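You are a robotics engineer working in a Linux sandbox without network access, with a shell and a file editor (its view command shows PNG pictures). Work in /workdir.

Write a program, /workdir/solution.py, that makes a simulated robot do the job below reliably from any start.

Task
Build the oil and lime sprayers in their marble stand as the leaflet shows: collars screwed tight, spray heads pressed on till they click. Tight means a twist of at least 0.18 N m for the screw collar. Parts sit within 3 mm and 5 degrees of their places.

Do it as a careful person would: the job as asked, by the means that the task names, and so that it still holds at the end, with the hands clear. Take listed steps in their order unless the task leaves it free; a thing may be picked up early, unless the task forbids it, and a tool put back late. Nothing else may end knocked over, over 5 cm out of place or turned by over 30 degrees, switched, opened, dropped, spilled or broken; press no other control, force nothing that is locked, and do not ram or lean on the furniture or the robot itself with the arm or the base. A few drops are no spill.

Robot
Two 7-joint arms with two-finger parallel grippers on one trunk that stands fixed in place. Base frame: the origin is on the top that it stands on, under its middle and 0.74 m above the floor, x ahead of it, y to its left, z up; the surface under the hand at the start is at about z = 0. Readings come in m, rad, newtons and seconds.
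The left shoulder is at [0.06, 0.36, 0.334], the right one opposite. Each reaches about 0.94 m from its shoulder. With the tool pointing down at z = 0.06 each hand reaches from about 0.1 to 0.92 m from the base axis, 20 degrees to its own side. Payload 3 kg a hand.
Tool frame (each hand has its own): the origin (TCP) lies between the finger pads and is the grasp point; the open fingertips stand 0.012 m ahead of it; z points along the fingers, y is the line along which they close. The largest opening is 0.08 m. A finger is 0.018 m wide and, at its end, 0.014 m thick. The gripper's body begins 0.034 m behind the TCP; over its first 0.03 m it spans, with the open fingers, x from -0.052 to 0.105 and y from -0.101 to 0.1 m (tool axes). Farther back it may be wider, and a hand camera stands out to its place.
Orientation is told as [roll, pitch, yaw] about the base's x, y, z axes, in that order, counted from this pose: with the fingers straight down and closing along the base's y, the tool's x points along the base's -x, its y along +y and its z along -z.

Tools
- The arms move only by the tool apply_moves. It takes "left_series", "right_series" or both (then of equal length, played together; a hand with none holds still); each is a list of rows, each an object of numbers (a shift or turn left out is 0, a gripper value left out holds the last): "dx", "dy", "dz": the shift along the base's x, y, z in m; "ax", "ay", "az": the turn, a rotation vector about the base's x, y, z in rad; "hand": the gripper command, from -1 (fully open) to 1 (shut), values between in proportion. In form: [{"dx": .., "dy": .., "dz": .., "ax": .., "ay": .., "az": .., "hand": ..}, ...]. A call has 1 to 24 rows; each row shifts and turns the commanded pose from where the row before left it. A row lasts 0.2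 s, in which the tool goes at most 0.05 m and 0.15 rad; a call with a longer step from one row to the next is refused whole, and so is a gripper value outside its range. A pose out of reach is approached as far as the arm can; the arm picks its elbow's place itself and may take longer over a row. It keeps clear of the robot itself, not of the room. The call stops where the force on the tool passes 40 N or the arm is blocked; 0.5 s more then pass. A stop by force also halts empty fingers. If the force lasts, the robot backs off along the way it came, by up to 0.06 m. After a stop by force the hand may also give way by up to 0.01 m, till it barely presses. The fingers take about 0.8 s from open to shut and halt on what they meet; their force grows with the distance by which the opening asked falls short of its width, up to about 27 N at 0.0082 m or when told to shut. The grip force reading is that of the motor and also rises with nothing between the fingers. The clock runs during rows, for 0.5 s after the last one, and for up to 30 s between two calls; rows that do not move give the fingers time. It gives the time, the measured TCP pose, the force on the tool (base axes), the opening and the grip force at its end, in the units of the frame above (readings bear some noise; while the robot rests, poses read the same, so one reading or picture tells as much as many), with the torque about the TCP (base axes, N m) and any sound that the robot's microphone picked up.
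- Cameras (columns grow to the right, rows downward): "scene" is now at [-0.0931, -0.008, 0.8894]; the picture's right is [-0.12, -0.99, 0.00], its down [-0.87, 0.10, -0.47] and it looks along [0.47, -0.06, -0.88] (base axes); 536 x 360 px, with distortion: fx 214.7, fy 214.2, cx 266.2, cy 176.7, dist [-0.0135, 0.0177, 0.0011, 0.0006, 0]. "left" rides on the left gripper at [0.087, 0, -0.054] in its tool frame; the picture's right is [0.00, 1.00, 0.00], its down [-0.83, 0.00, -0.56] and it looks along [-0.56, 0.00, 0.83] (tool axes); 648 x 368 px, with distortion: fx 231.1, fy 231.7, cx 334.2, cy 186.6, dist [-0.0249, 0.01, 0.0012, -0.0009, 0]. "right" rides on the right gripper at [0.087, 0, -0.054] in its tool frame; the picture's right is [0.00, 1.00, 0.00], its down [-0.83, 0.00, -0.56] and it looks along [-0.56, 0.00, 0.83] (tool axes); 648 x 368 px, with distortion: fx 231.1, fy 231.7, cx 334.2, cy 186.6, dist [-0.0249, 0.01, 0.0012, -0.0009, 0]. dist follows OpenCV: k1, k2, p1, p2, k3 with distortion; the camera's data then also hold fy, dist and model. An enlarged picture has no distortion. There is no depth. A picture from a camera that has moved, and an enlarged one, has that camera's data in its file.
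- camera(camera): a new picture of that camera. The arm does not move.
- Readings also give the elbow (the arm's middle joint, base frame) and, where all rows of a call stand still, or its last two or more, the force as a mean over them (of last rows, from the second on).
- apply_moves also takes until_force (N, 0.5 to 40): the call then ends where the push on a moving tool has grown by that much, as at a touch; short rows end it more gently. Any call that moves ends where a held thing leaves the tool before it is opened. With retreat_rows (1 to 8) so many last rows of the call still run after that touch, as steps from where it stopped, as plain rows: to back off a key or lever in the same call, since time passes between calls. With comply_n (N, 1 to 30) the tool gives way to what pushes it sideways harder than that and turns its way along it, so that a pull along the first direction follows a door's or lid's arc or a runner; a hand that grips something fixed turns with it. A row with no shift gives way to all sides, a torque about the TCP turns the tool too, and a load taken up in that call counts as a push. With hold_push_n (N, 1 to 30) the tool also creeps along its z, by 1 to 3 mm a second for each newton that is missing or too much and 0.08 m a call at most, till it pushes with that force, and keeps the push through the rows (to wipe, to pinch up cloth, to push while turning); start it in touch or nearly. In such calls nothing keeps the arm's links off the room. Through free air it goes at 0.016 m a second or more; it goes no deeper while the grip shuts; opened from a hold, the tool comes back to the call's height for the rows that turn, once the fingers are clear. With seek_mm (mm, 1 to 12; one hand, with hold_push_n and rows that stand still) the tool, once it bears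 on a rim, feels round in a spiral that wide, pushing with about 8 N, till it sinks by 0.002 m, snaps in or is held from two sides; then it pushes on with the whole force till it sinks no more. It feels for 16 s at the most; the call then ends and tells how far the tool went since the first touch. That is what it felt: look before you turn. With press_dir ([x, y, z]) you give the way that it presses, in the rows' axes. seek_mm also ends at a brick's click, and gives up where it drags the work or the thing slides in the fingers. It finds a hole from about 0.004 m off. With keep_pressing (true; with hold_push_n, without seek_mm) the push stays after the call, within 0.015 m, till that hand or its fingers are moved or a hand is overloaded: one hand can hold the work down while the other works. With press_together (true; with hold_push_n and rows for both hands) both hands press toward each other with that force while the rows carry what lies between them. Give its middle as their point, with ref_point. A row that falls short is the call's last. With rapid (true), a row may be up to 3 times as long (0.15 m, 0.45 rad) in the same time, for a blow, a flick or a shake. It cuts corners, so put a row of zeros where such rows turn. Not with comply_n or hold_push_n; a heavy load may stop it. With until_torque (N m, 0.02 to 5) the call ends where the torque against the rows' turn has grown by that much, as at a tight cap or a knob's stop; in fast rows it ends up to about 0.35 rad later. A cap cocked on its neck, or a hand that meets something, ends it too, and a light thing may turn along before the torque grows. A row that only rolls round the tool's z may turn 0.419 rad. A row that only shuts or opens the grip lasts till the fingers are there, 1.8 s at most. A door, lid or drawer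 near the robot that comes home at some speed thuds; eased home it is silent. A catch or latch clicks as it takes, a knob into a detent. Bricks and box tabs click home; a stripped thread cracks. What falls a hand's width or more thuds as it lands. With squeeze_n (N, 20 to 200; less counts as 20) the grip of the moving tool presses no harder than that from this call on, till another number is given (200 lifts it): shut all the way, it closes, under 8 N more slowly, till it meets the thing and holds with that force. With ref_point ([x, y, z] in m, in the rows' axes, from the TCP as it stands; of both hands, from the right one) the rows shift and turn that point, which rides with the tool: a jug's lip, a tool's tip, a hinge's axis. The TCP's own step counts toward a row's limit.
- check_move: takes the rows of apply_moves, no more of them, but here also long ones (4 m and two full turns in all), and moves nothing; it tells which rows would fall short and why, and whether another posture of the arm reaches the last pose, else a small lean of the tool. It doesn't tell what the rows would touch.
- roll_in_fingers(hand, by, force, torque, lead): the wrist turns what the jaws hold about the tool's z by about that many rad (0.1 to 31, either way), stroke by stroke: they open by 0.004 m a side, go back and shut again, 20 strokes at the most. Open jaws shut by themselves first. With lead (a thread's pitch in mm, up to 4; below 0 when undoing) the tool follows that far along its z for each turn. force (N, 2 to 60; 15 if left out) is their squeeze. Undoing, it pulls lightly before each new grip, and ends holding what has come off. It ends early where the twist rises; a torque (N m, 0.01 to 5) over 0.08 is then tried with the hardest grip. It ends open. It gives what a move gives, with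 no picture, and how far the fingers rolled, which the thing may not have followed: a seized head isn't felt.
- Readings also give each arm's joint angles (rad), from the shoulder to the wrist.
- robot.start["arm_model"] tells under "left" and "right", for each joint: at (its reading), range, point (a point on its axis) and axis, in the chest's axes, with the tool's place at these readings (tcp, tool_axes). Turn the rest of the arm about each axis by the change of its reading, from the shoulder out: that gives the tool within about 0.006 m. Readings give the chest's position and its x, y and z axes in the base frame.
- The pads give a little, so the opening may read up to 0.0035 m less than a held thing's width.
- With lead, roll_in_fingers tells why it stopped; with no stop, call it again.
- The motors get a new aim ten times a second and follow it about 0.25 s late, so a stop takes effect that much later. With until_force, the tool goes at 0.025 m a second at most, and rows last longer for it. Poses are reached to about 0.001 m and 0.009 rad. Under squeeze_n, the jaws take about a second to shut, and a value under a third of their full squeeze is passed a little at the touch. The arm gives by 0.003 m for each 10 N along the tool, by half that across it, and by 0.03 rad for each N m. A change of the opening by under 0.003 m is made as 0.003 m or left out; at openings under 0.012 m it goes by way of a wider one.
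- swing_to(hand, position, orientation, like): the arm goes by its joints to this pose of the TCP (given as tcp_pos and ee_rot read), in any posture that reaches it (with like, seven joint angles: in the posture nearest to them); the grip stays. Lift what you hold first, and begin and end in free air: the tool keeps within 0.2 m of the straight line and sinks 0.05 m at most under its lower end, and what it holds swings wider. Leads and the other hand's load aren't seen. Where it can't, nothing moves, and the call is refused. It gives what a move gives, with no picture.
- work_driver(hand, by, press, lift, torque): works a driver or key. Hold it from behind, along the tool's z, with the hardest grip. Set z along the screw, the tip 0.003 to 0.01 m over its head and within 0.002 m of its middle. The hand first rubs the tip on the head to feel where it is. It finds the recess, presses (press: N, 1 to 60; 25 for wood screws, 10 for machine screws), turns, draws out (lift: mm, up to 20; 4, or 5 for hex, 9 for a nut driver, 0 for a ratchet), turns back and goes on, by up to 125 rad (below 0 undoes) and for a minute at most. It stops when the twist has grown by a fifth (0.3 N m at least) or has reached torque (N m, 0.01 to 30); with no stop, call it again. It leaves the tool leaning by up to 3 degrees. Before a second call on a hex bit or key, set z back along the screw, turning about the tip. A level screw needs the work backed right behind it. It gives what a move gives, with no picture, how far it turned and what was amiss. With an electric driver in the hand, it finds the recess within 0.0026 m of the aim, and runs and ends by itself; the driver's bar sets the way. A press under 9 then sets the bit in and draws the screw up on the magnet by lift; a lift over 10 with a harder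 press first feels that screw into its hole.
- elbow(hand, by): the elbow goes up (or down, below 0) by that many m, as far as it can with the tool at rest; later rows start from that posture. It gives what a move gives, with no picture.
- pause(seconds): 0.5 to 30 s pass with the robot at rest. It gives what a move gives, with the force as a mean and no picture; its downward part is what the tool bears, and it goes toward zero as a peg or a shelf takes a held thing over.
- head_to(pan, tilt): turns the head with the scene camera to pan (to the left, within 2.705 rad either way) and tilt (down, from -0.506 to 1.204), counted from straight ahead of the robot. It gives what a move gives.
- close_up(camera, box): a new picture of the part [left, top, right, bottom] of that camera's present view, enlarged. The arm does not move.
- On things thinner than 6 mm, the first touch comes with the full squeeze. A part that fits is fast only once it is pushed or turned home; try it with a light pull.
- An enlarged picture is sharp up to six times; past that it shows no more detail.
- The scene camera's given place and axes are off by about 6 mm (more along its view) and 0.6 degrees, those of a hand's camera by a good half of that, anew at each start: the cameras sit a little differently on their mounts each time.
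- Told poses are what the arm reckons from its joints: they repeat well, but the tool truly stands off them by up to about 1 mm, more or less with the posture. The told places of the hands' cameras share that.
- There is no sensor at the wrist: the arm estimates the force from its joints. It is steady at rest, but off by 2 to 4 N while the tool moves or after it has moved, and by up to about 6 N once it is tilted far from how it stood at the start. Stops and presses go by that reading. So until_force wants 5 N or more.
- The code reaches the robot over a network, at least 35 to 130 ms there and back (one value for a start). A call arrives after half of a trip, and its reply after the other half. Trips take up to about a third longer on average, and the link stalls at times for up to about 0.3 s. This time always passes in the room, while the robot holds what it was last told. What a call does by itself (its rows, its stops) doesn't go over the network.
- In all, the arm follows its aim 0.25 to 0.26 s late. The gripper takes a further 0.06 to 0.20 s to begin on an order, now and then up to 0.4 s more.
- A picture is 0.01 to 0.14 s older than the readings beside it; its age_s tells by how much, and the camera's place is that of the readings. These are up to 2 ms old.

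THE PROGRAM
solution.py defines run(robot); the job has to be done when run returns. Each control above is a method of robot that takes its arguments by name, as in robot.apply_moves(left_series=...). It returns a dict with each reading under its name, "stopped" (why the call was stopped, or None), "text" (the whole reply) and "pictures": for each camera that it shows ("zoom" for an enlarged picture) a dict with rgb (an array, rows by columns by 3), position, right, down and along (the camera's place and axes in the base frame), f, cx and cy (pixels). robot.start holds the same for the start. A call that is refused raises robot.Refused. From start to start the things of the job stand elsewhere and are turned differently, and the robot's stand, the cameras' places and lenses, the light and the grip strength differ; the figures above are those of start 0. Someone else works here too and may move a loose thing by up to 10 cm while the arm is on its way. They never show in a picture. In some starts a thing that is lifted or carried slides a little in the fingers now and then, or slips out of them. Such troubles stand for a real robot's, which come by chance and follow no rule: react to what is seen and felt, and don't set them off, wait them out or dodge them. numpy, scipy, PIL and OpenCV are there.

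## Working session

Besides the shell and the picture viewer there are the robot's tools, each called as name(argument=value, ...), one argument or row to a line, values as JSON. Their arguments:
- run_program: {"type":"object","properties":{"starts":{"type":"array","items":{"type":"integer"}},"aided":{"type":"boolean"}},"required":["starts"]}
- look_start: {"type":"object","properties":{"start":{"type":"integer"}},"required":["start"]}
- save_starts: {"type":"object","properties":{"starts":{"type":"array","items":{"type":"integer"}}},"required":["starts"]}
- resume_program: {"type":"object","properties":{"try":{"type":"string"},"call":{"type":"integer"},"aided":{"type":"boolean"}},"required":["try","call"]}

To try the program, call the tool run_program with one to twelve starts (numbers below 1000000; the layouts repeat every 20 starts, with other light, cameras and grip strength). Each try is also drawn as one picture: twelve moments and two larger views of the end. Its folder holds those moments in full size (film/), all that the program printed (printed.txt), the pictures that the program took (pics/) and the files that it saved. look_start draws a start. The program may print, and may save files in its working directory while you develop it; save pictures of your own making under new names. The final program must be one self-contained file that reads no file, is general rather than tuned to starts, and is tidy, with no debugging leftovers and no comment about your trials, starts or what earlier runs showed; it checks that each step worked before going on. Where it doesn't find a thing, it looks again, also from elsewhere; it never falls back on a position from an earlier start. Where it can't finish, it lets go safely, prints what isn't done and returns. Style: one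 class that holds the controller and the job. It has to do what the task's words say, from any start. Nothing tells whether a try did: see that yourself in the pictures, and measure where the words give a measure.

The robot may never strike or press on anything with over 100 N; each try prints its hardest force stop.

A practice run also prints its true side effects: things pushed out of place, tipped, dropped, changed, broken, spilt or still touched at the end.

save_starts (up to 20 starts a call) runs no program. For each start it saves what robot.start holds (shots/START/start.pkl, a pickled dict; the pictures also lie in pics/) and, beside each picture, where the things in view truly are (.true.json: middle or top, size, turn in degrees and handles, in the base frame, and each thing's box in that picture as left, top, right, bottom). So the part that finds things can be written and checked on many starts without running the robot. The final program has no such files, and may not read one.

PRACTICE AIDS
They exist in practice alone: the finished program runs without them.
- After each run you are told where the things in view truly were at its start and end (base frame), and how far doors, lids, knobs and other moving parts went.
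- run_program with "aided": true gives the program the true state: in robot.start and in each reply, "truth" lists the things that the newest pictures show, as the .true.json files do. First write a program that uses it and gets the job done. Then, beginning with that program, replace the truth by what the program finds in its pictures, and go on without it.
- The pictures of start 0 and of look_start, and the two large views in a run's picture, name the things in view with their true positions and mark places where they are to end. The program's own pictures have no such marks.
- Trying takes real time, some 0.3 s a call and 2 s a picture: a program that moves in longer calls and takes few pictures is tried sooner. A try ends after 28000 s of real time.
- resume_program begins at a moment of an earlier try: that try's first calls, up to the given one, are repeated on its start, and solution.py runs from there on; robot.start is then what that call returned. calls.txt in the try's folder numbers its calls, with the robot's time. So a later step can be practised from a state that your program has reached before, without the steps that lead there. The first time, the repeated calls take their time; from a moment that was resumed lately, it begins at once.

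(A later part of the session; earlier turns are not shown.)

View /workdir/my/m.png

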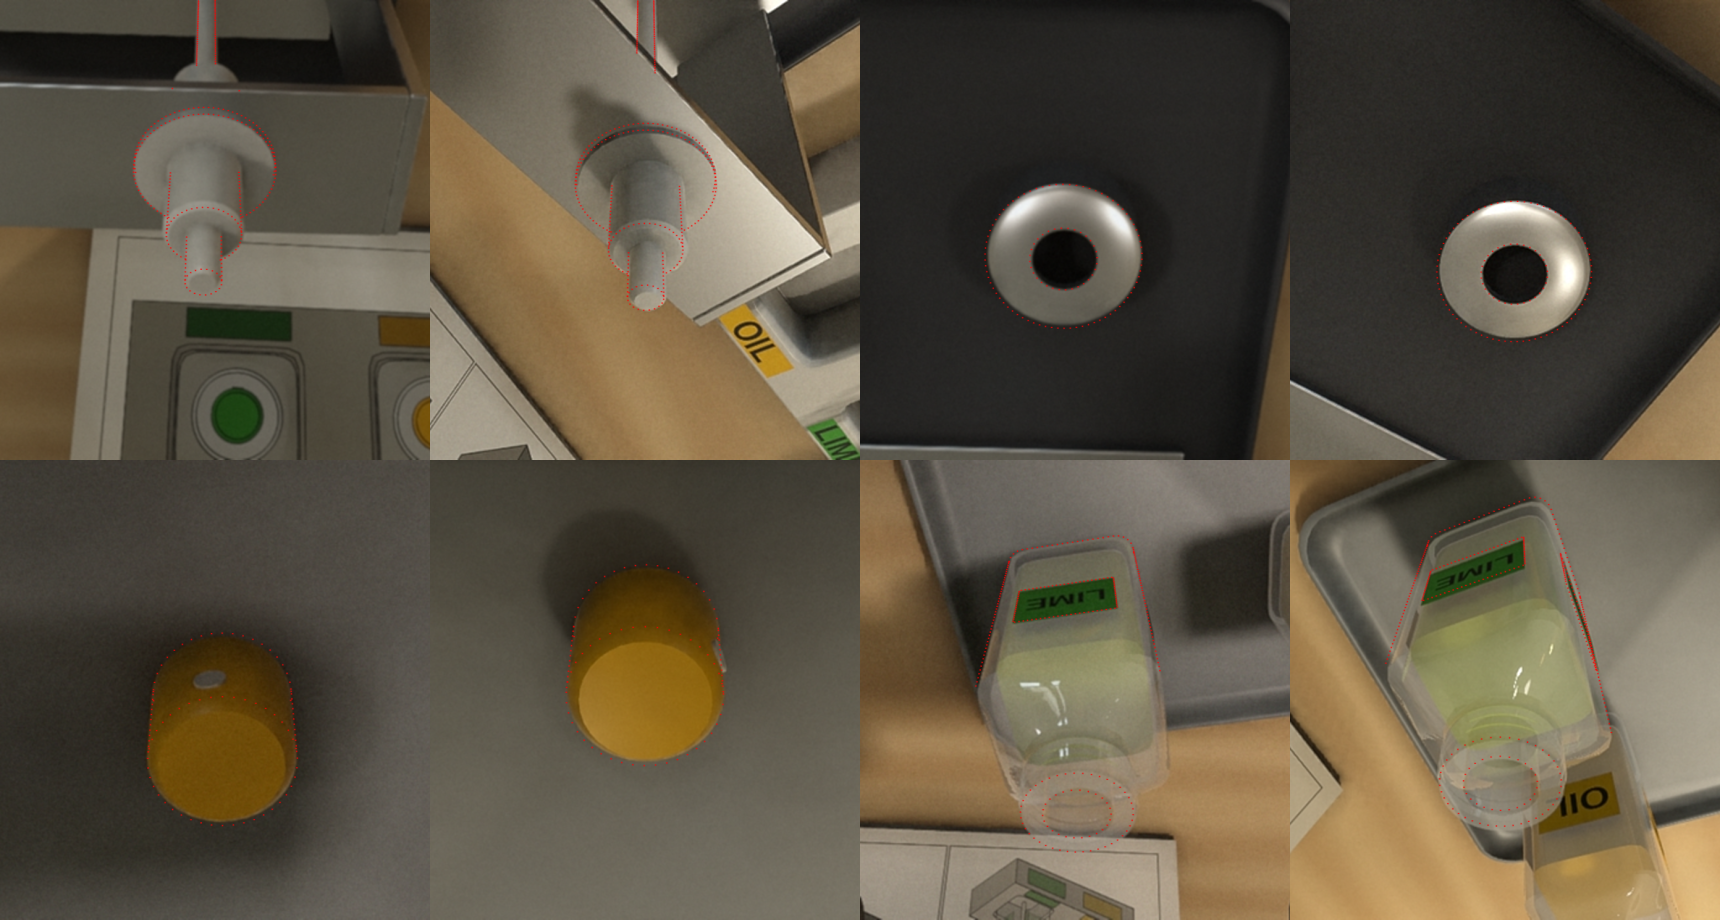

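```bash
cd /workdir; ls; wc -l *.py
```

```text
aided.py
ba.py
build.py
collect.py
lib0.py
mont.py
mot.py
mounts.pkl
my
pics
pk.py
runs
shots
side.py
solution.py
start0
t1.py
t2.py
t3.py
t4.py
t_check.py
top.py
tv.py
vis.py
  196 aided.py
   53 ba.py
   14 build.py
   40 collect.py
   66 lib0.py
   13 mont.py
  126 mot.py
   10 pk.py
   20 side.py
  487 solution.py
   13 t1.py
   27 t2.py
   38 t3.py
   31 t4.py
    1 t_check.py
   13 top.py
   33 tv.py
  329 vis.py
 1510 total
```

```bash
cd /workdir; cat vis.py
```

```text
import cv2
import numpy as np
from scipy.optimize import least_squares
from scipy.spatial.transform import Rotation

MM = 0.001
DOWN = np.diag([-1.0, 1.0, -1.0])

# Shapes in mm, in each thing's own frame (origin under its middle, z up, front towards -y).
# solids: upright prisms (x, y, half length, half width, corner radius, foot, top, visible edges:
#         t = top rim, f = foot rim, s = sides); rims: level outlines (x, y, half length, half
#         width, corner radius, height); labels: (middle, half side, half side, colour).
SHAPES = {
    'stand': dict(
        solids=[(0, 0, 78, 40, 0.3, 0, 30, 'tfs')],
        labels=[((x, -32.8, 30), (20, 0, 0), (0, 5.5, 0), c) for x, c in ((-37, 'yellow'), (37, 'green'))],
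        grain=3, period=360),
    'bottle': dict(
        solids=[(0, 0, 22, 22, 6, 0, 78, 'fs'), (0, 0, 17, 17, 9, 78, 86, ''), (0, 0, 12, 12, 12, 86, 104, 't')],
        rims=[(0, 0, 7.3, 7.3, 7.3, 104)],
        labels=[((22 * x, 22 * y, 44), (14 * y, 14 * x, 0), (0, 0, 10), 'own')
                for x, y in ((1, 0), (0, 1), (-1, 0), (0, -1))],
        grain=2.5, period=90),
    'pump': dict(
        solids=[(0, 0, 2.75, 2.75, 2.75, 112, 122, 'ts'), (0, 0, 6, 6, 6, 96, 112, 'ts'),
                (0, 0, 12.5, 12.5, 12.5, 94, 96, 'tf'), (0, 0, 6.75, 6.75, 6.75, 70, 94, 's'),
                (0, 0, 2, 2, 2, 0, 64, 's')],
        grain=1.2, period=0),
    'collar': dict(
        solids=[(0, 0, 17, 17, 17, 0, 16, 't')],
        rims=[(0, 0, 7.3, 7.3, 7.3, 16)],
        grain=2, period=0),
    'head': dict(
        solids=[(0, 0, 9.5, 9.5, 9.5, 0, 18, 'tfs')],
        spots=[((0, 0, 18), 'own')],
        grain=2, period=0),
    'holder': dict(
        solids=[(0, 0, 73, 15, 0.5, 101, 103, 't'), (0, 0, 73, 30, 0.5, 0, 2, 't'),
                (-72, 0, 1, 15, 0.5, 2, 101, 's'), (72, 0, 1, 15, 0.5, 2, 101, 's')],
        grain=3, period=180),
    'tray': dict(
        solids=[(0, 0, 90, 100, 15, 0, 4, '')],
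        rims=[(0, 0, 90, 100, 15, 13)],
        grain=4, period=180),
}


def turn(angle):
    """Rotation about the vertical."""
    return Rotation.from_rotvec([0.0, 0.0, angle]).as_matrix()


def wrap(angle, period=2 * np.pi):
    return (angle + period / 2) % period - period / 2


class Vision:
    def __init__(self):
        self.shapes = {kind: self.build_shape(spec) for kind, spec in SHAPES.items()}
        self.mounts = {camera: np.zeros(6) for camera in ('left', 'right', 'scene')}

    # ---------------------------------------------------------------- shapes

    @staticmethod
    def loop(x, y, a, b, r, z):
        """Corners of a closed, level, rounded rectangle."""
        angle = (np.arange(4)[:, None] + np.linspace(0, 1, 17)) * np.pi / 2
        centre = np.array([[1, 1], [-1, 1], [-1, -1], [1, -1]])[:, None] * [a - r, b - r] + [x, y]
        flat = (centre + r * np.stack([np.cos(angle), np.sin(angle)], -1)).reshape(-1, 2)
        return np.c_[flat, np.full(len(flat), z)] * MM

    @staticmethod
    def trace(corners, spacing):
        """Evenly spaced points and tangents along a closed line."""
        closed = np.vstack([corners, corners[:1]])
        run = np.r_[0, np.cumsum(np.linalg.norm(np.diff(closed, axis=0), axis=1) + 1e-12)]
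        count = int(max(16, run[-1] / spacing))
        where = (np.arange(count) + 0.5) * run[-1] / count
        at = lambda s: np.stack([np.interp(s, run, closed[:, k]) for k in range(3)], 1)
        tangent = at(where + 1e-4) - at(where - 1e-4)
        return at(where), tangent / np.linalg.norm(tangent, axis=1, keepdims=True)

    @staticmethod
    def faces(solids):
        """The prisms as half spaces: normals and, for each prism, offsets."""
        angle = np.arange(16) * np.pi / 8
        c, s = np.cos(angle), np.sin(angle)
        normals = np.vstack([np.c_[c, s, 0 * c], [[0, 0, 1], [0, 0, -1]]])
        offsets = [np.r_[x * c + y * s + (a - r) * abs(c) + (b - r) * abs(s) + 0.98 * r, top, -foot]
                   for x, y, a, b, r, foot, top, *_ in solids]
        return normals, np.array(offsets) * MM

    def build_shape(self, spec):
        spacing = 0.7 * spec['grain'] * MM
        lines = [self.trace(self.loop(*rim), spacing) for rim in spec.get('rims', [])]
        sides = []
        for *ring, foot, top, edges in spec['solids']:
            lines += [self.trace(self.loop(*ring, z), spacing) for z, e in ((top, 't'), (foot, 'f')) if e in edges]
            if 's' in edges:
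                sides.append((self.loop(*ring, 0), np.arange(foot * MM + spacing / 2, top * MM, spacing)))
        spots = [(np.array(p) * MM, colour) for p, colour in spec.get('spots', [])]
        for middle, u, v, colour in spec.get('labels', []):
            frame = np.array([[1, 1], [-1, 1], [-1, -1], [1, -1]]) @ np.array([u, v])
            lines.append(self.trace((middle + frame) * MM, spacing / 1.5))
            spots += [((middle + k * np.array(u)) * MM, colour) for k in (-0.8, 0.8)]
        points = np.vstack([p for p, _ in lines])
        return dict(points=points, tangents=np.vstack([t for _, t in lines]), sides=sides, spots=spots,
                    faces=self.faces(spec['solids']), grain=spec['grain'] * MM,
                    period=np.radians(spec['period']), radius=np.linalg.norm(points[:, :2], axis=1).max())

    @staticmethod
    def thing(kind, position, yaw=0.0, colour=None):
        return dict(kind=kind, colour=colour, p=np.array(position, float), R=turn(yaw), match=0.0)

    @staticmethod
    def heading(thing):
        return np.arctan2(thing['R'][1, 0], thing['R'][0, 0])

    def hidden(self, points, eye, things):
        """Which of the points the things hide from the eye."""
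        covered = np.zeros(len(points), bool)
        for thing in things:
            normals, offsets = thing.get('faces') or self.shapes[thing['kind']]['faces']
            start = (points - thing['p']) @ thing['R'] @ normals.T
            rate = (eye - thing['p']) @ thing['R'] @ normals.T - start
            rate[np.abs(rate) < 1e-12] = 1e-12
            t = (offsets[:, None] - 0.2 * MM - start) / rate
            enter = np.where(rate < 0, t, 0).max(2)
            leave = np.where(rate > 0, t, 1).min(2)
            covered |= (enter < leave).any(0)
        return covered

    # ---------------------------------------------------------------- pictures

    @staticmethod
    def make_view(camera, picture, blockers=()):
        rgb = picture['rgb'].astype(np.float32)
        smooth = cv2.GaussianBlur(rgb, (0, 0), 0.9)
        level = cv2.GaussianBlur(rgb.mean(2), (0, 0), 4)[..., None] + 25
        r, g, b = cv2.split(smooth)
        return dict(camera=camera, rgb=rgb, blockers=list(blockers), fields={},
                    position=np.array(picture['position']), f=picture['f'],
                    axes=np.c_[picture['right'], picture['down'], picture['along']],
                    centre=np.array([picture['cx'], picture['cy']]), size=np.array(rgb.shape[1::-1]),
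                    gx=cv2.Sobel(smooth, -1, 1, 0, scale=1 / 8) / level,
                    gy=cv2.Sobel(smooth, -1, 0, 1, scale=1 / 8) / level,
                    yellow=(np.minimum(r, g) - b) / (np.maximum(r, g) + 10),
                    green=2 * (g - np.maximum(r, b)) / (g + 10))

    def eye(self, view, mount=None):
        """Place and axes of a view's camera, corrected for how it sits on its mount."""
        mount = self.mounts[view['camera']] if mount is None else mount
        return (view['position'] + view['axes'] @ mount[:3],
                view['axes'] @ Rotation.from_rotvec(mount[3:]).as_matrix())

    def project(self, view, points, mount=None):
        place, axes = self.eye(view, mount)
        local = (points - place) @ axes
        return view['centre'] + view['f'] * local[..., :2] / np.maximum(local[..., 2:], 0.01)

    @staticmethod
    def inside(view, pixels, margin=3):
        return ((pixels > margin) & (pixels < view['size'] - 1 - margin)).all(-1)

    @staticmethod
    def pick(image, pixels):
        """Image values at an (n, m, 2) array of pixels."""
        return cv2.remap(image, pixels.astype(np.float32), None, cv2.INTER_LINEAR)

    def outline(self, view, thing, others=(), thin=1):
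        """The thing's edge points that the view can see, their pixels and their normals."""
        shape, eye = self.shapes[thing['kind']], self.eye(view)[0]
        own_eye = (eye - thing['p']) @ thing['R']
        points, tangents = [shape['points']], [shape['tangents']]
        for ring, heights in shape['sides']:
            rays = (ring[:, :2] - own_eye[:2]) @ [1, 1j]
            angles = np.angle(rays / rays.mean())
            if np.ptp(angles) < 2.5:
                for k in (angles.argmin(), angles.argmax()):
                    points.append(ring[k] + heights[:, None] * [0, 0, 1])
                    tangents.append(np.tile([0.0, 0.0, 1.0], (len(heights), 1)))
        points, tangents = (np.vstack(x)[::thin] @ thing['R'].T for x in (points, tangents))
        points = points + thing['p']
        seen = ~self.hidden(points, eye, [thing, *others])
        points, tangents = points[seen], tangents[seen]
        pixels = self.project(view, points)
        along = self.project(view, points + tangents * 1e-4) - pixels
        return points, pixels, along[:, ::-1] * [1, -1] / (np.linalg.norm(along, axis=1, keepdims=True) + 1e-12)

    def scale(self, view, point):
        """Pixels to a metre at that point."""
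        place, axes = self.eye(view)
        return view['f'] / max((point - place) @ axes[:, 2], 0.03)

    def edge_offsets(self, view, pixels, normals, reach):
        """Signed distance from each pixel to the likeliest edge along its normal, and its clarity."""
        steps = np.arange(-np.ceil(reach) - 1, np.ceil(reach) + 1.1, 0.5)
        line = pixels[:, None] + steps[:, None] * normals[:, None]
        gx, gy = self.pick(view['gx'], line), self.pick(view['gy'], line)
        nx, ny = normals[:, 0, None, None], normals[:, 1, None, None]
        across = np.linalg.norm(gx * nx + gy * ny, axis=2)
        aside = np.linalg.norm(gx * ny - gy * nx, axis=2)
        left, mid, right = across[:, :-2], across[:, 1:-1], across[:, 2:]
        clarity = np.clip(mid ** 2 - (2 * aside[:, 1:-1]) ** 2, 0, None) / (mid ** 2 + 0.015 ** 2)
        clarity *= (mid >= left) & (mid > right)
        best = (clarity * mid ** 0.5 * np.exp(-(steps[1:-1] / reach) ** 2)).argmax(1)
        a, b, c, clarity = (x[np.arange(len(best)), best] for x in (left, mid, right, clarity))
        return steps[1:-1][best] + np.clip(0.25 * (a - c) / (a - 2 * b + c - 1e-9), -0.25, 0.25), clarity

    def fit(self, thing, views, spread, others=(), frame=None, mount_spread=None):
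        """Move a thing till its outline lies on the pictures' edges.

        spread tells how far it may be off in x, y, z and about these axes (of frame, if given);
        with mount_spread the camera's mount is fitted as well. The result's match is the share
        of its outline that the pictures confirm.
        """
        shape, camera = self.shapes[thing['kind']], views[0]['camera']
        frame = np.eye(3) if frame is None else frame
        spread = np.r_[spread, np.zeros(6) if mount_spread is None else mount_spread]
        free, mount = spread > 0, self.mounts[camera].copy()
        pivot = thing['p'] + thing['R'] @ shape['points'].mean(0) * [0, 0, 1]

        def unpack(x):
            step = np.zeros(12)
            step[free] = x * spread[free]
            spin = Rotation.from_rotvec(frame @ step[3:6]).as_matrix()
            moved = dict(thing, p=pivot + spin @ (thing['p'] - pivot) + frame @ step[:3], R=spin @ thing['R'])
            return moved, mount + step[6:]

        def pair_up(moved, reach):
            pairs = []
            for view in views:
                points, pixels, normals = self.outline(view, moved, [*others, *view['blockers']])
                keep = self.inside(view, pixels)
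                if keep.any():
                    scale = self.scale(view, pivot)
                    offset, clarity = self.edge_offsets(view, pixels[keep], normals[keep], max(1.5, reach * scale))
                    pairs.append(dict(view=view, own=(points[keep] - moved['p']) @ moved['R'], normal=normals[keep],
                                      goal=pixels[keep] + offset[:, None] * normals[keep], clarity=clarity,
                                      miss=offset, slack=max(0.7, 0.4 * reach * scale)))
            return pairs

        def misses(x, pairs):
            moved, seat = unpack(x)
            rows = []
            for pair in pairs:
                pixels = self.project(pair['view'], pair['own'] @ moved['R'].T + moved['p'],
                                      seat if pair['view']['camera'] == camera else None)
                miss = ((pixels - pair['goal']) * pair['normal']).sum(1) / pair['slack']
                rows.append(0.5 * np.sign(miss) * np.sqrt(np.log1p(miss ** 2) * pair['clarity']))
            return np.concatenate([*rows, x])

        x = np.zeros(free.sum())
        moved = thing
        for reach in (1.2, 0.8, 0.5, 0.3):
            pairs = pair_up(moved, reach * shape['grain'])
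            if pairs and free.any():
                x = least_squares(misses, x, args=(pairs,), method='lm', xtol=1e-3, ftol=1e-4, diff_step=None).x
                moved, self.mounts[camera] = unpack(x)
        pairs = pair_up(moved, 0.3 * shape['grain'])
        hits = np.concatenate([[], *(p['clarity'] * np.exp(-0.5 * (p['miss'] / (1.5 * p['slack'])) ** 2) for p in pairs)])
        return dict(moved, match=hits.sum() / max(len(hits), 0.25 * len(shape['points']) * len(views)))

    def field(self, view, blur):
        """Direction and clarity of the edges round each pixel, as a doubled angle."""
        blur = max(0.5, round(blur * 2) / 2)
        if blur not in view['fields']:
            gx, gy = view['gx'], view['gy']
            xx, yy, xy = (cv2.GaussianBlur((a * b).sum(2), (0, 0), blur) for a, b in ((gx, gx), (gy, gy), (gx, gy)))
            view['fields'][blur] = np.dstack([xx - yy, 2 * xy]) / (xx + yy + 0.02 ** 2 / blur)[..., None]
        return view['fields'][blur]

    def tint(self, view, thing, shifts):
        """How well the thing's coloured spots show their colour, for each shift of the thing."""
        spots = self.shapes[thing['kind']]['spots']
        if not spots:
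            return np.ones(len(shifts))
        eye = self.eye(view)[0]
        points = np.array([p for p, _ in spots]) @ thing['R'].T + thing['p']
        values = [self.pick(view[thing['colour'] if colour == 'own' else colour],
                            self.project(view, point + shifts)[:, None])[:, 0]
                  for point, (_, colour), hid in zip(points, spots, self.hidden(points, eye, [thing])) if not hid]
        if not values:
            return np.zeros(len(shifts))
        values = np.sort(np.clip((np.array(values) - 0.25) / 0.25, 0, 1), axis=0)
        return values[-2:].mean(0) if thing['kind'] == 'bottle' else values.mean(0)

    def candidates(self, view, guess, span, swing=np.pi, others=(), count=4):
        """The likeliest places within span (x, y) and swing of a guess, on its level."""
        shape = self.shapes[guess['kind']]
        grain, eye = shape['grain'], self.eye(view)[0]
        swing = min(swing, shape['period'] / 2)
        half = int(np.ceil(swing * shape['radius'] / (1.6 * grain)))
        spins = [turn(a) for a in np.linspace(-swing, swing, 2 * half + 1)]
        blocks = np.ceil(2 * np.asarray(span) / (0.16 * np.linalg.norm(eye - guess['p']))).astype(int)
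        size = np.asarray(span) / blocks
        cells = [np.arange(-np.ceil(s / grain), np.ceil(s / grain) + 1) * grain for s in size]
        shifts = np.stack(np.meshgrid(*cells, [0.0]), -1).reshape(-1, 3)
        thin = max(1, len(shape['points']) // 70)
        found = []
        for index in np.ndindex(*blocks):
            middle = guess['p'] + np.r_[(2 * np.array(index) + 1 - blocks) * size, 0]
            usable = shifts[self.inside(view, self.project(view, middle + shifts + shape['points'].mean(0) * [0, 0, 1]))]
            if not len(usable):
                continue
            field = self.field(view, 0.5 * grain * self.scale(view, middle))
            for spin in spins:
                trial = dict(guess, p=middle, R=spin @ guess['R'])
                tint = self.tint(view, trial, usable)
                tried, tint = usable[tint > 0.4], tint[tint > 0.4]
                if not len(tried):
                    continue
                points, _, normals = self.outline(view, trial, others, thin)
                if not len(points):
                    continue
                doubled = np.c_[normals[:, 0] ** 2 - normals[:, 1] ** 2, 2 * normals[:, 0] * normals[:, 1]]
                for stride, keep in ((5, max(20, len(tried) // 12)), (1, 3)):
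                    agree = self.pick(field, self.project(view, points[::stride] + tried[:, None]))
                    score = (agree * doubled[::stride]).sum((1, 2)) / agree.shape[1] * tint
                    best = np.argsort(-score)[:keep]
                    tried, tint, score = tried[best], tint[best], score[best]
                found += [dict(trial, p=middle + shift, match=s) for shift, s in zip(tried, score)]
        chosen = []
        for trial in sorted(found, key=lambda t: -t['match']):
            if all(np.linalg.norm(trial['p'] - t['p']) > 2.5 * grain for t in chosen):
                chosen.append(trial)
                if len(chosen) == count:
                    break
        return chosen
```

```bash
cd /workdir; cat mot.py; cat build.py; cat collect.py
```

```text
from vis import *
#>>CONST
SIDES = {'left': 1, 'right': -1}
ROW_KEYS = ('dx', 'dy', 'dz', 'ax', 'ay', 'az')
#>>CLASS
class Motion(Vision):
    # ---------------------------------------------------------------- moving

    def act(self, control, **arguments):
        reply = getattr(self.robot, control)(**arguments)
        self.now.update(reply)
        return reply

    def tcp(self, hand):
        return np.array(self.now[hand + '_tcp_pos'])

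    def attitude(self, hand):
        """The hand's axes: those of the base when it points down with its camera towards the robot."""
        return Rotation.from_euler('xyz', self.now[hand + '_ee_rot']).as_matrix()

    def opening(self, hand):
        return self.now[hand + '_gripper_width']

    @staticmethod
    def from_shoulder(hand, point):
        """Level distance and bearing of a point from the arm's shoulder."""
        ray = complex(point[0] - 0.06, point[1] - 0.36 * SIDES[hand])
        return abs(ray), np.angle(ray)

    def yaw(self, hand):
        """The hand's yaw, counted on through whole turns as the wrist is wound."""
        rough = self.from_shoulder(hand, self.tcp(hand))[1] + SIDES[hand] * self.now[hand + '_joint angles'][6]
        return rough + wrap(self.now[hand + '_ee_rot'][2] - rough)

    def winding(self, hand, point, yaw):
        """That yaw counted so that the wrist stays in range, and how far the wrist is from mid range."""
        middle = self.from_shoulder(hand, point)[1] - SIDES[hand] * np.pi / 4
        return middle + wrap(yaw - middle), abs(wrap(yaw - middle))

    @staticmethod
    def row(*values):
        return dict(zip(ROW_KEYS, map(float, values)))

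    def play(self, hand, rows, **options):
        """Run any number of rows; the reply is that of the last call made."""
        for first in range(0, len(rows), 24):
            reply = self.act('apply_moves', **{hand + '_series': rows[first:first + 24]}, **options)
            if reply['stopped']:
                break
        return reply

    def move(self, hand, point, yaw=None, width=None, step=0.04):
        """Go straight to an upright pose; tells whether the hand got there."""
        start, first_yaw = self.tcp(hand), self.yaw(hand)
        shift, spin = np.asarray(point) - start, 0.0 if yaw is None else yaw - first_yaw
        lean = Rotation.from_matrix(turn(-first_yaw) @ self.attitude(hand)).as_rotvec()
        count = int(np.ceil(max(np.linalg.norm(shift) / step, abs(spin) / 0.135, np.linalg.norm(lean) / 0.05, 1)))
        pace = np.ones(count) if count <= 2 else np.r_[0.3, 0.7, np.ones(count - 2), 0.7, 0.3]
        done = np.r_[0, np.cumsum(pace) / pace.sum()]
        poses = [Rotation.from_rotvec([0, 0, first_yaw + spin * t]) * Rotation.from_rotvec(lean * (1 - t)) for t in done]
        rows = [self.row(*shift * (done[k + 1] - done[k]), *(poses[k + 1] * poses[k].inv()).as_rotvec())
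                for k in range(len(pace))]
        if width is not None:
            rows[0]['hand'] = 1 - width / 0.04
        reply = self.play(hand, rows + [{}])
        return (not reply['stopped'] and np.linalg.norm(self.tcp(hand) - point) < 0.004
                and abs(self.yaw(hand) - first_yaw - spin) < 0.05)

    def settle(self, hand, point, yaw):
        """Go to a pose and trim away what the arm misses it by."""
        for _ in range(4):
            arrived = self.move(hand, point, yaw, step=0.02)
            if not arrived or (np.linalg.norm((self.tcp(hand) - point)[:2]) < 0.0004 and abs(self.yaw(hand) - yaw) < 0.01):
                break
        return arrived

    def rise(self, hand, height, step=0.04):
        point = self.tcp(hand)
        return point[2] >= height - 0.003 or self.move(hand, [*point[:2], height], step=step)

    def lower(self, hand, height, force, step=0.004):
        """Go straight down to that height, or till the hand meets that force."""
        drop = self.tcp(hand)[2] - height
        count = max(1, int(np.ceil(drop / step)))
        return self.play(hand, [self.row(0, 0, -drop / count)] * count, until_force=force)

    def jaws(self, hand, width):
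        self.play(hand, [{'hand': 1 - width / 0.04}])

    def park(self, hand):
        self.rise(hand, 0.34 if self.tcp(hand)[0] > 0.42 else 0.25)
        return self.move(hand, [0.48, 0.44 * SIDES[hand], 0.52], 0.0)

    def use(self, hand):
        """Give the work area to this hand, or with None to neither."""
        if self.working not in (None, hand):
            self.park(self.working)
        self.working = hand

    def reaches(self, hand, point, yaw):
        """Whether the arm can go over a point and come down to it."""
        above = np.r_[point[:2], max(0.22, point[2])]
        rows = [self.row(*(above - self.tcp(hand)), 0, 0, yaw - self.yaw(hand)), self.row(*(point - above))]
        return 'fall short' not in self.robot.check_move(**{hand + '_series': rows})['text']

    def hand_shape(self, hand):
        """The fingers as a thing that hides others."""
        inner = self.opening(hand) / 2 / MM
        solids = [(0, side * (inner + out), 11, half, 1, foot, top)
                  for side in (-1, 1) for out, half, foot, top in ((7, 9, -13.5, 8), (16, 14, 8, 45))]
        return dict(kind='hand', p=self.tcp(hand), R=self.attitude(hand), faces=self.faces(solids))

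    def look(self, camera, point, radius):
        """An enlarged picture of what lies within that radius of a point."""
        first = self.robot.start['pictures'][camera]
        place, axes = np.array(first['position']), np.c_[first['right'], first['down'], first['along']]
        if camera in SIDES:
            spin = self.attitude(camera) @ Rotation.from_euler('xyz', self.robot.start[camera + '_ee_rot']).as_matrix().T
            place, axes = self.tcp(camera) + spin @ (place - self.robot.start[camera + '_tcp_pos']), spin @ axes
        local = (np.asarray(point) - place) @ axes
        full = np.array(first['rgb'].shape[1::-1]) / 2
        half = full * np.clip(first['f'] * radius / max(local[2], 0.01) / full[1], 1 / 6, 1)
        middle = np.clip([first['cx'], first['cy']] + first['f'] * local[:2] / max(local[2], 0.01), half, 2 * full - half)
        box = [int(round(v)) for v in (*(middle - half), *(middle + half))]
        picture = self.act('close_up', camera=camera, box=box)['pictures']['zoom']
        return self.make_view(camera, picture, [self.hand_shape(camera)] if camera in SIDES else [])
"""python3 build.py job.py [dev.py] -> solution.py (one class; dev file appended as is)"""
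import re,sys
vis=open('vis.py').read(); head,body=vis.split('class Vision:\n')
body=body[body.index('    # ------'):]
consts='';bodies=[]
for f in ('mot.py',sys.argv[1]):
    s=open(f).read(); consts+=s.split('#>>CONST\n')[1].split('#>>CLASS\n')[0]
    bodies.append(s.split('#>>CLASS\n')[1].split(':\n',1)[1])
job=open(sys.argv[1]).read(); doc=job[:job.index('from mot')]
init,rest=bodies[1].split('    # ------',1) ; rest='    # ------'+rest
i=head.index('\n\ndef turn')
out=doc+head[:i]+'\n'+consts+head[i:]+'class Sprayers:\n'+init+body+'\n'+bodies[0]+'\n'+rest
if len(sys.argv)>2: out+='\n\n'+open(sys.argv[2]).read()
open('solution.py','w').write(out); compile(out,'solution.py','exec'); print(len(out.split('\n')),'lines')
from mot import *
#>>CONST
#>>CLASS
class J(Motion):
    def __init__(self, robot):
        self.robot, self.now, self.working = robot, dict(robot.start), None
        self.shapes = {kind: self.build_shape(spec) for kind, spec in SHAPES.items()}
        self.mounts = {camera: np.zeros(6) for camera in ('left', 'right', 'scene')}; self.n=0; self.T={}
    # ------
    def shot(s,cam,name,pt,rad):
        import pickle
        s.look(cam,pt,rad); s.n+=1; pic=s.now['pictures']['zoom']
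        for t in s.now['truth']:
            n=t['name']
            if n in('spray pump','screw collar'):
                prev=[k for k in s.T if k.startswith(n)]; near=[k for k in prev if np.linalg.norm(np.subtract(s.T[k]['centre'],t['centre']))<0.03]
                n=near[0] if near else n+str(len(prev))
            s.T[n]=t
        st={k:v for k,v in s.now.items() if k not in('pictures','text','truth','arm_model')}
        pickle.dump(({k:v for k,v in pic.items() if k!='rgb'},cv2.imencode('.png',pic['rgb'])[1],st,dict(s.T),cam,name,getattr(s,'target',None)),open(f'v{s.n:03d}_{name}.pkl','wb'))
    def run(s):
        for h in SIDES: s.park(h)
        s.shot('scene','scene0',[0.33,0,0.05],0.27); s.shot('scene','sceneW',[0.40,0,0.1],0.42)
        for y in(0.22,0,-0.22): s.shot('scene','tile',[0.30,y,0.04],0.17)
        p=np.array(s.T['marble stand']['centre'])
        for h in SIDES:
            s.use(h); q=p.copy(); d,b=s.from_shoulder(h,p)
            if d<0.33: q[:2]+=(0.33-d)*np.array([np.cos(b),np.sin(b)])
            s.move(h,[q[0]-0.02,q[1]+0.04*SIDES[h],0.26],0,width=0.08); s.shot(h,'cal_'+h,p,0.11)
            s.move(h,[q[0],q[1]-0.04*SIDES[h],0.19],0); s.shot(h,'cal_'+h,p,0.1)
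            for y in(0,1.5,-1.5):
                if not s.move(h,[q[0],q[1],0.135],y): print('short',h,y)
                s.shot(h,'cal_'+h,p,0.09)
            s.rise(h,0.2)
            for n,top,rad in ((('spray pump0',0.135,0.035),('screw collar0',0.125,0.05)) if h=='left' else (('lime juice bottle',0.11,0.06),('yellow spray head',0.09,0.03))):
                t=s.T[n]; s.target=n; c=np.array([*t['centre'][:2],t['foot_top_z'][1]-(0.04 if 'bottle' in n else 0.012)])
                s.move(h,[c[0],c[1],0.22],0); s.shot(h,'wide_'+h,[c[0],c[1],0.03],0.2)
                for y in(0,1.2,-1.2): s.move(h,[c[0],c[1],top+0.03],y); s.shot(h,'dim_'+h,c,rad)
                s.rise(h,0.2)
def run(robot): Sprayers(robot).run()
```

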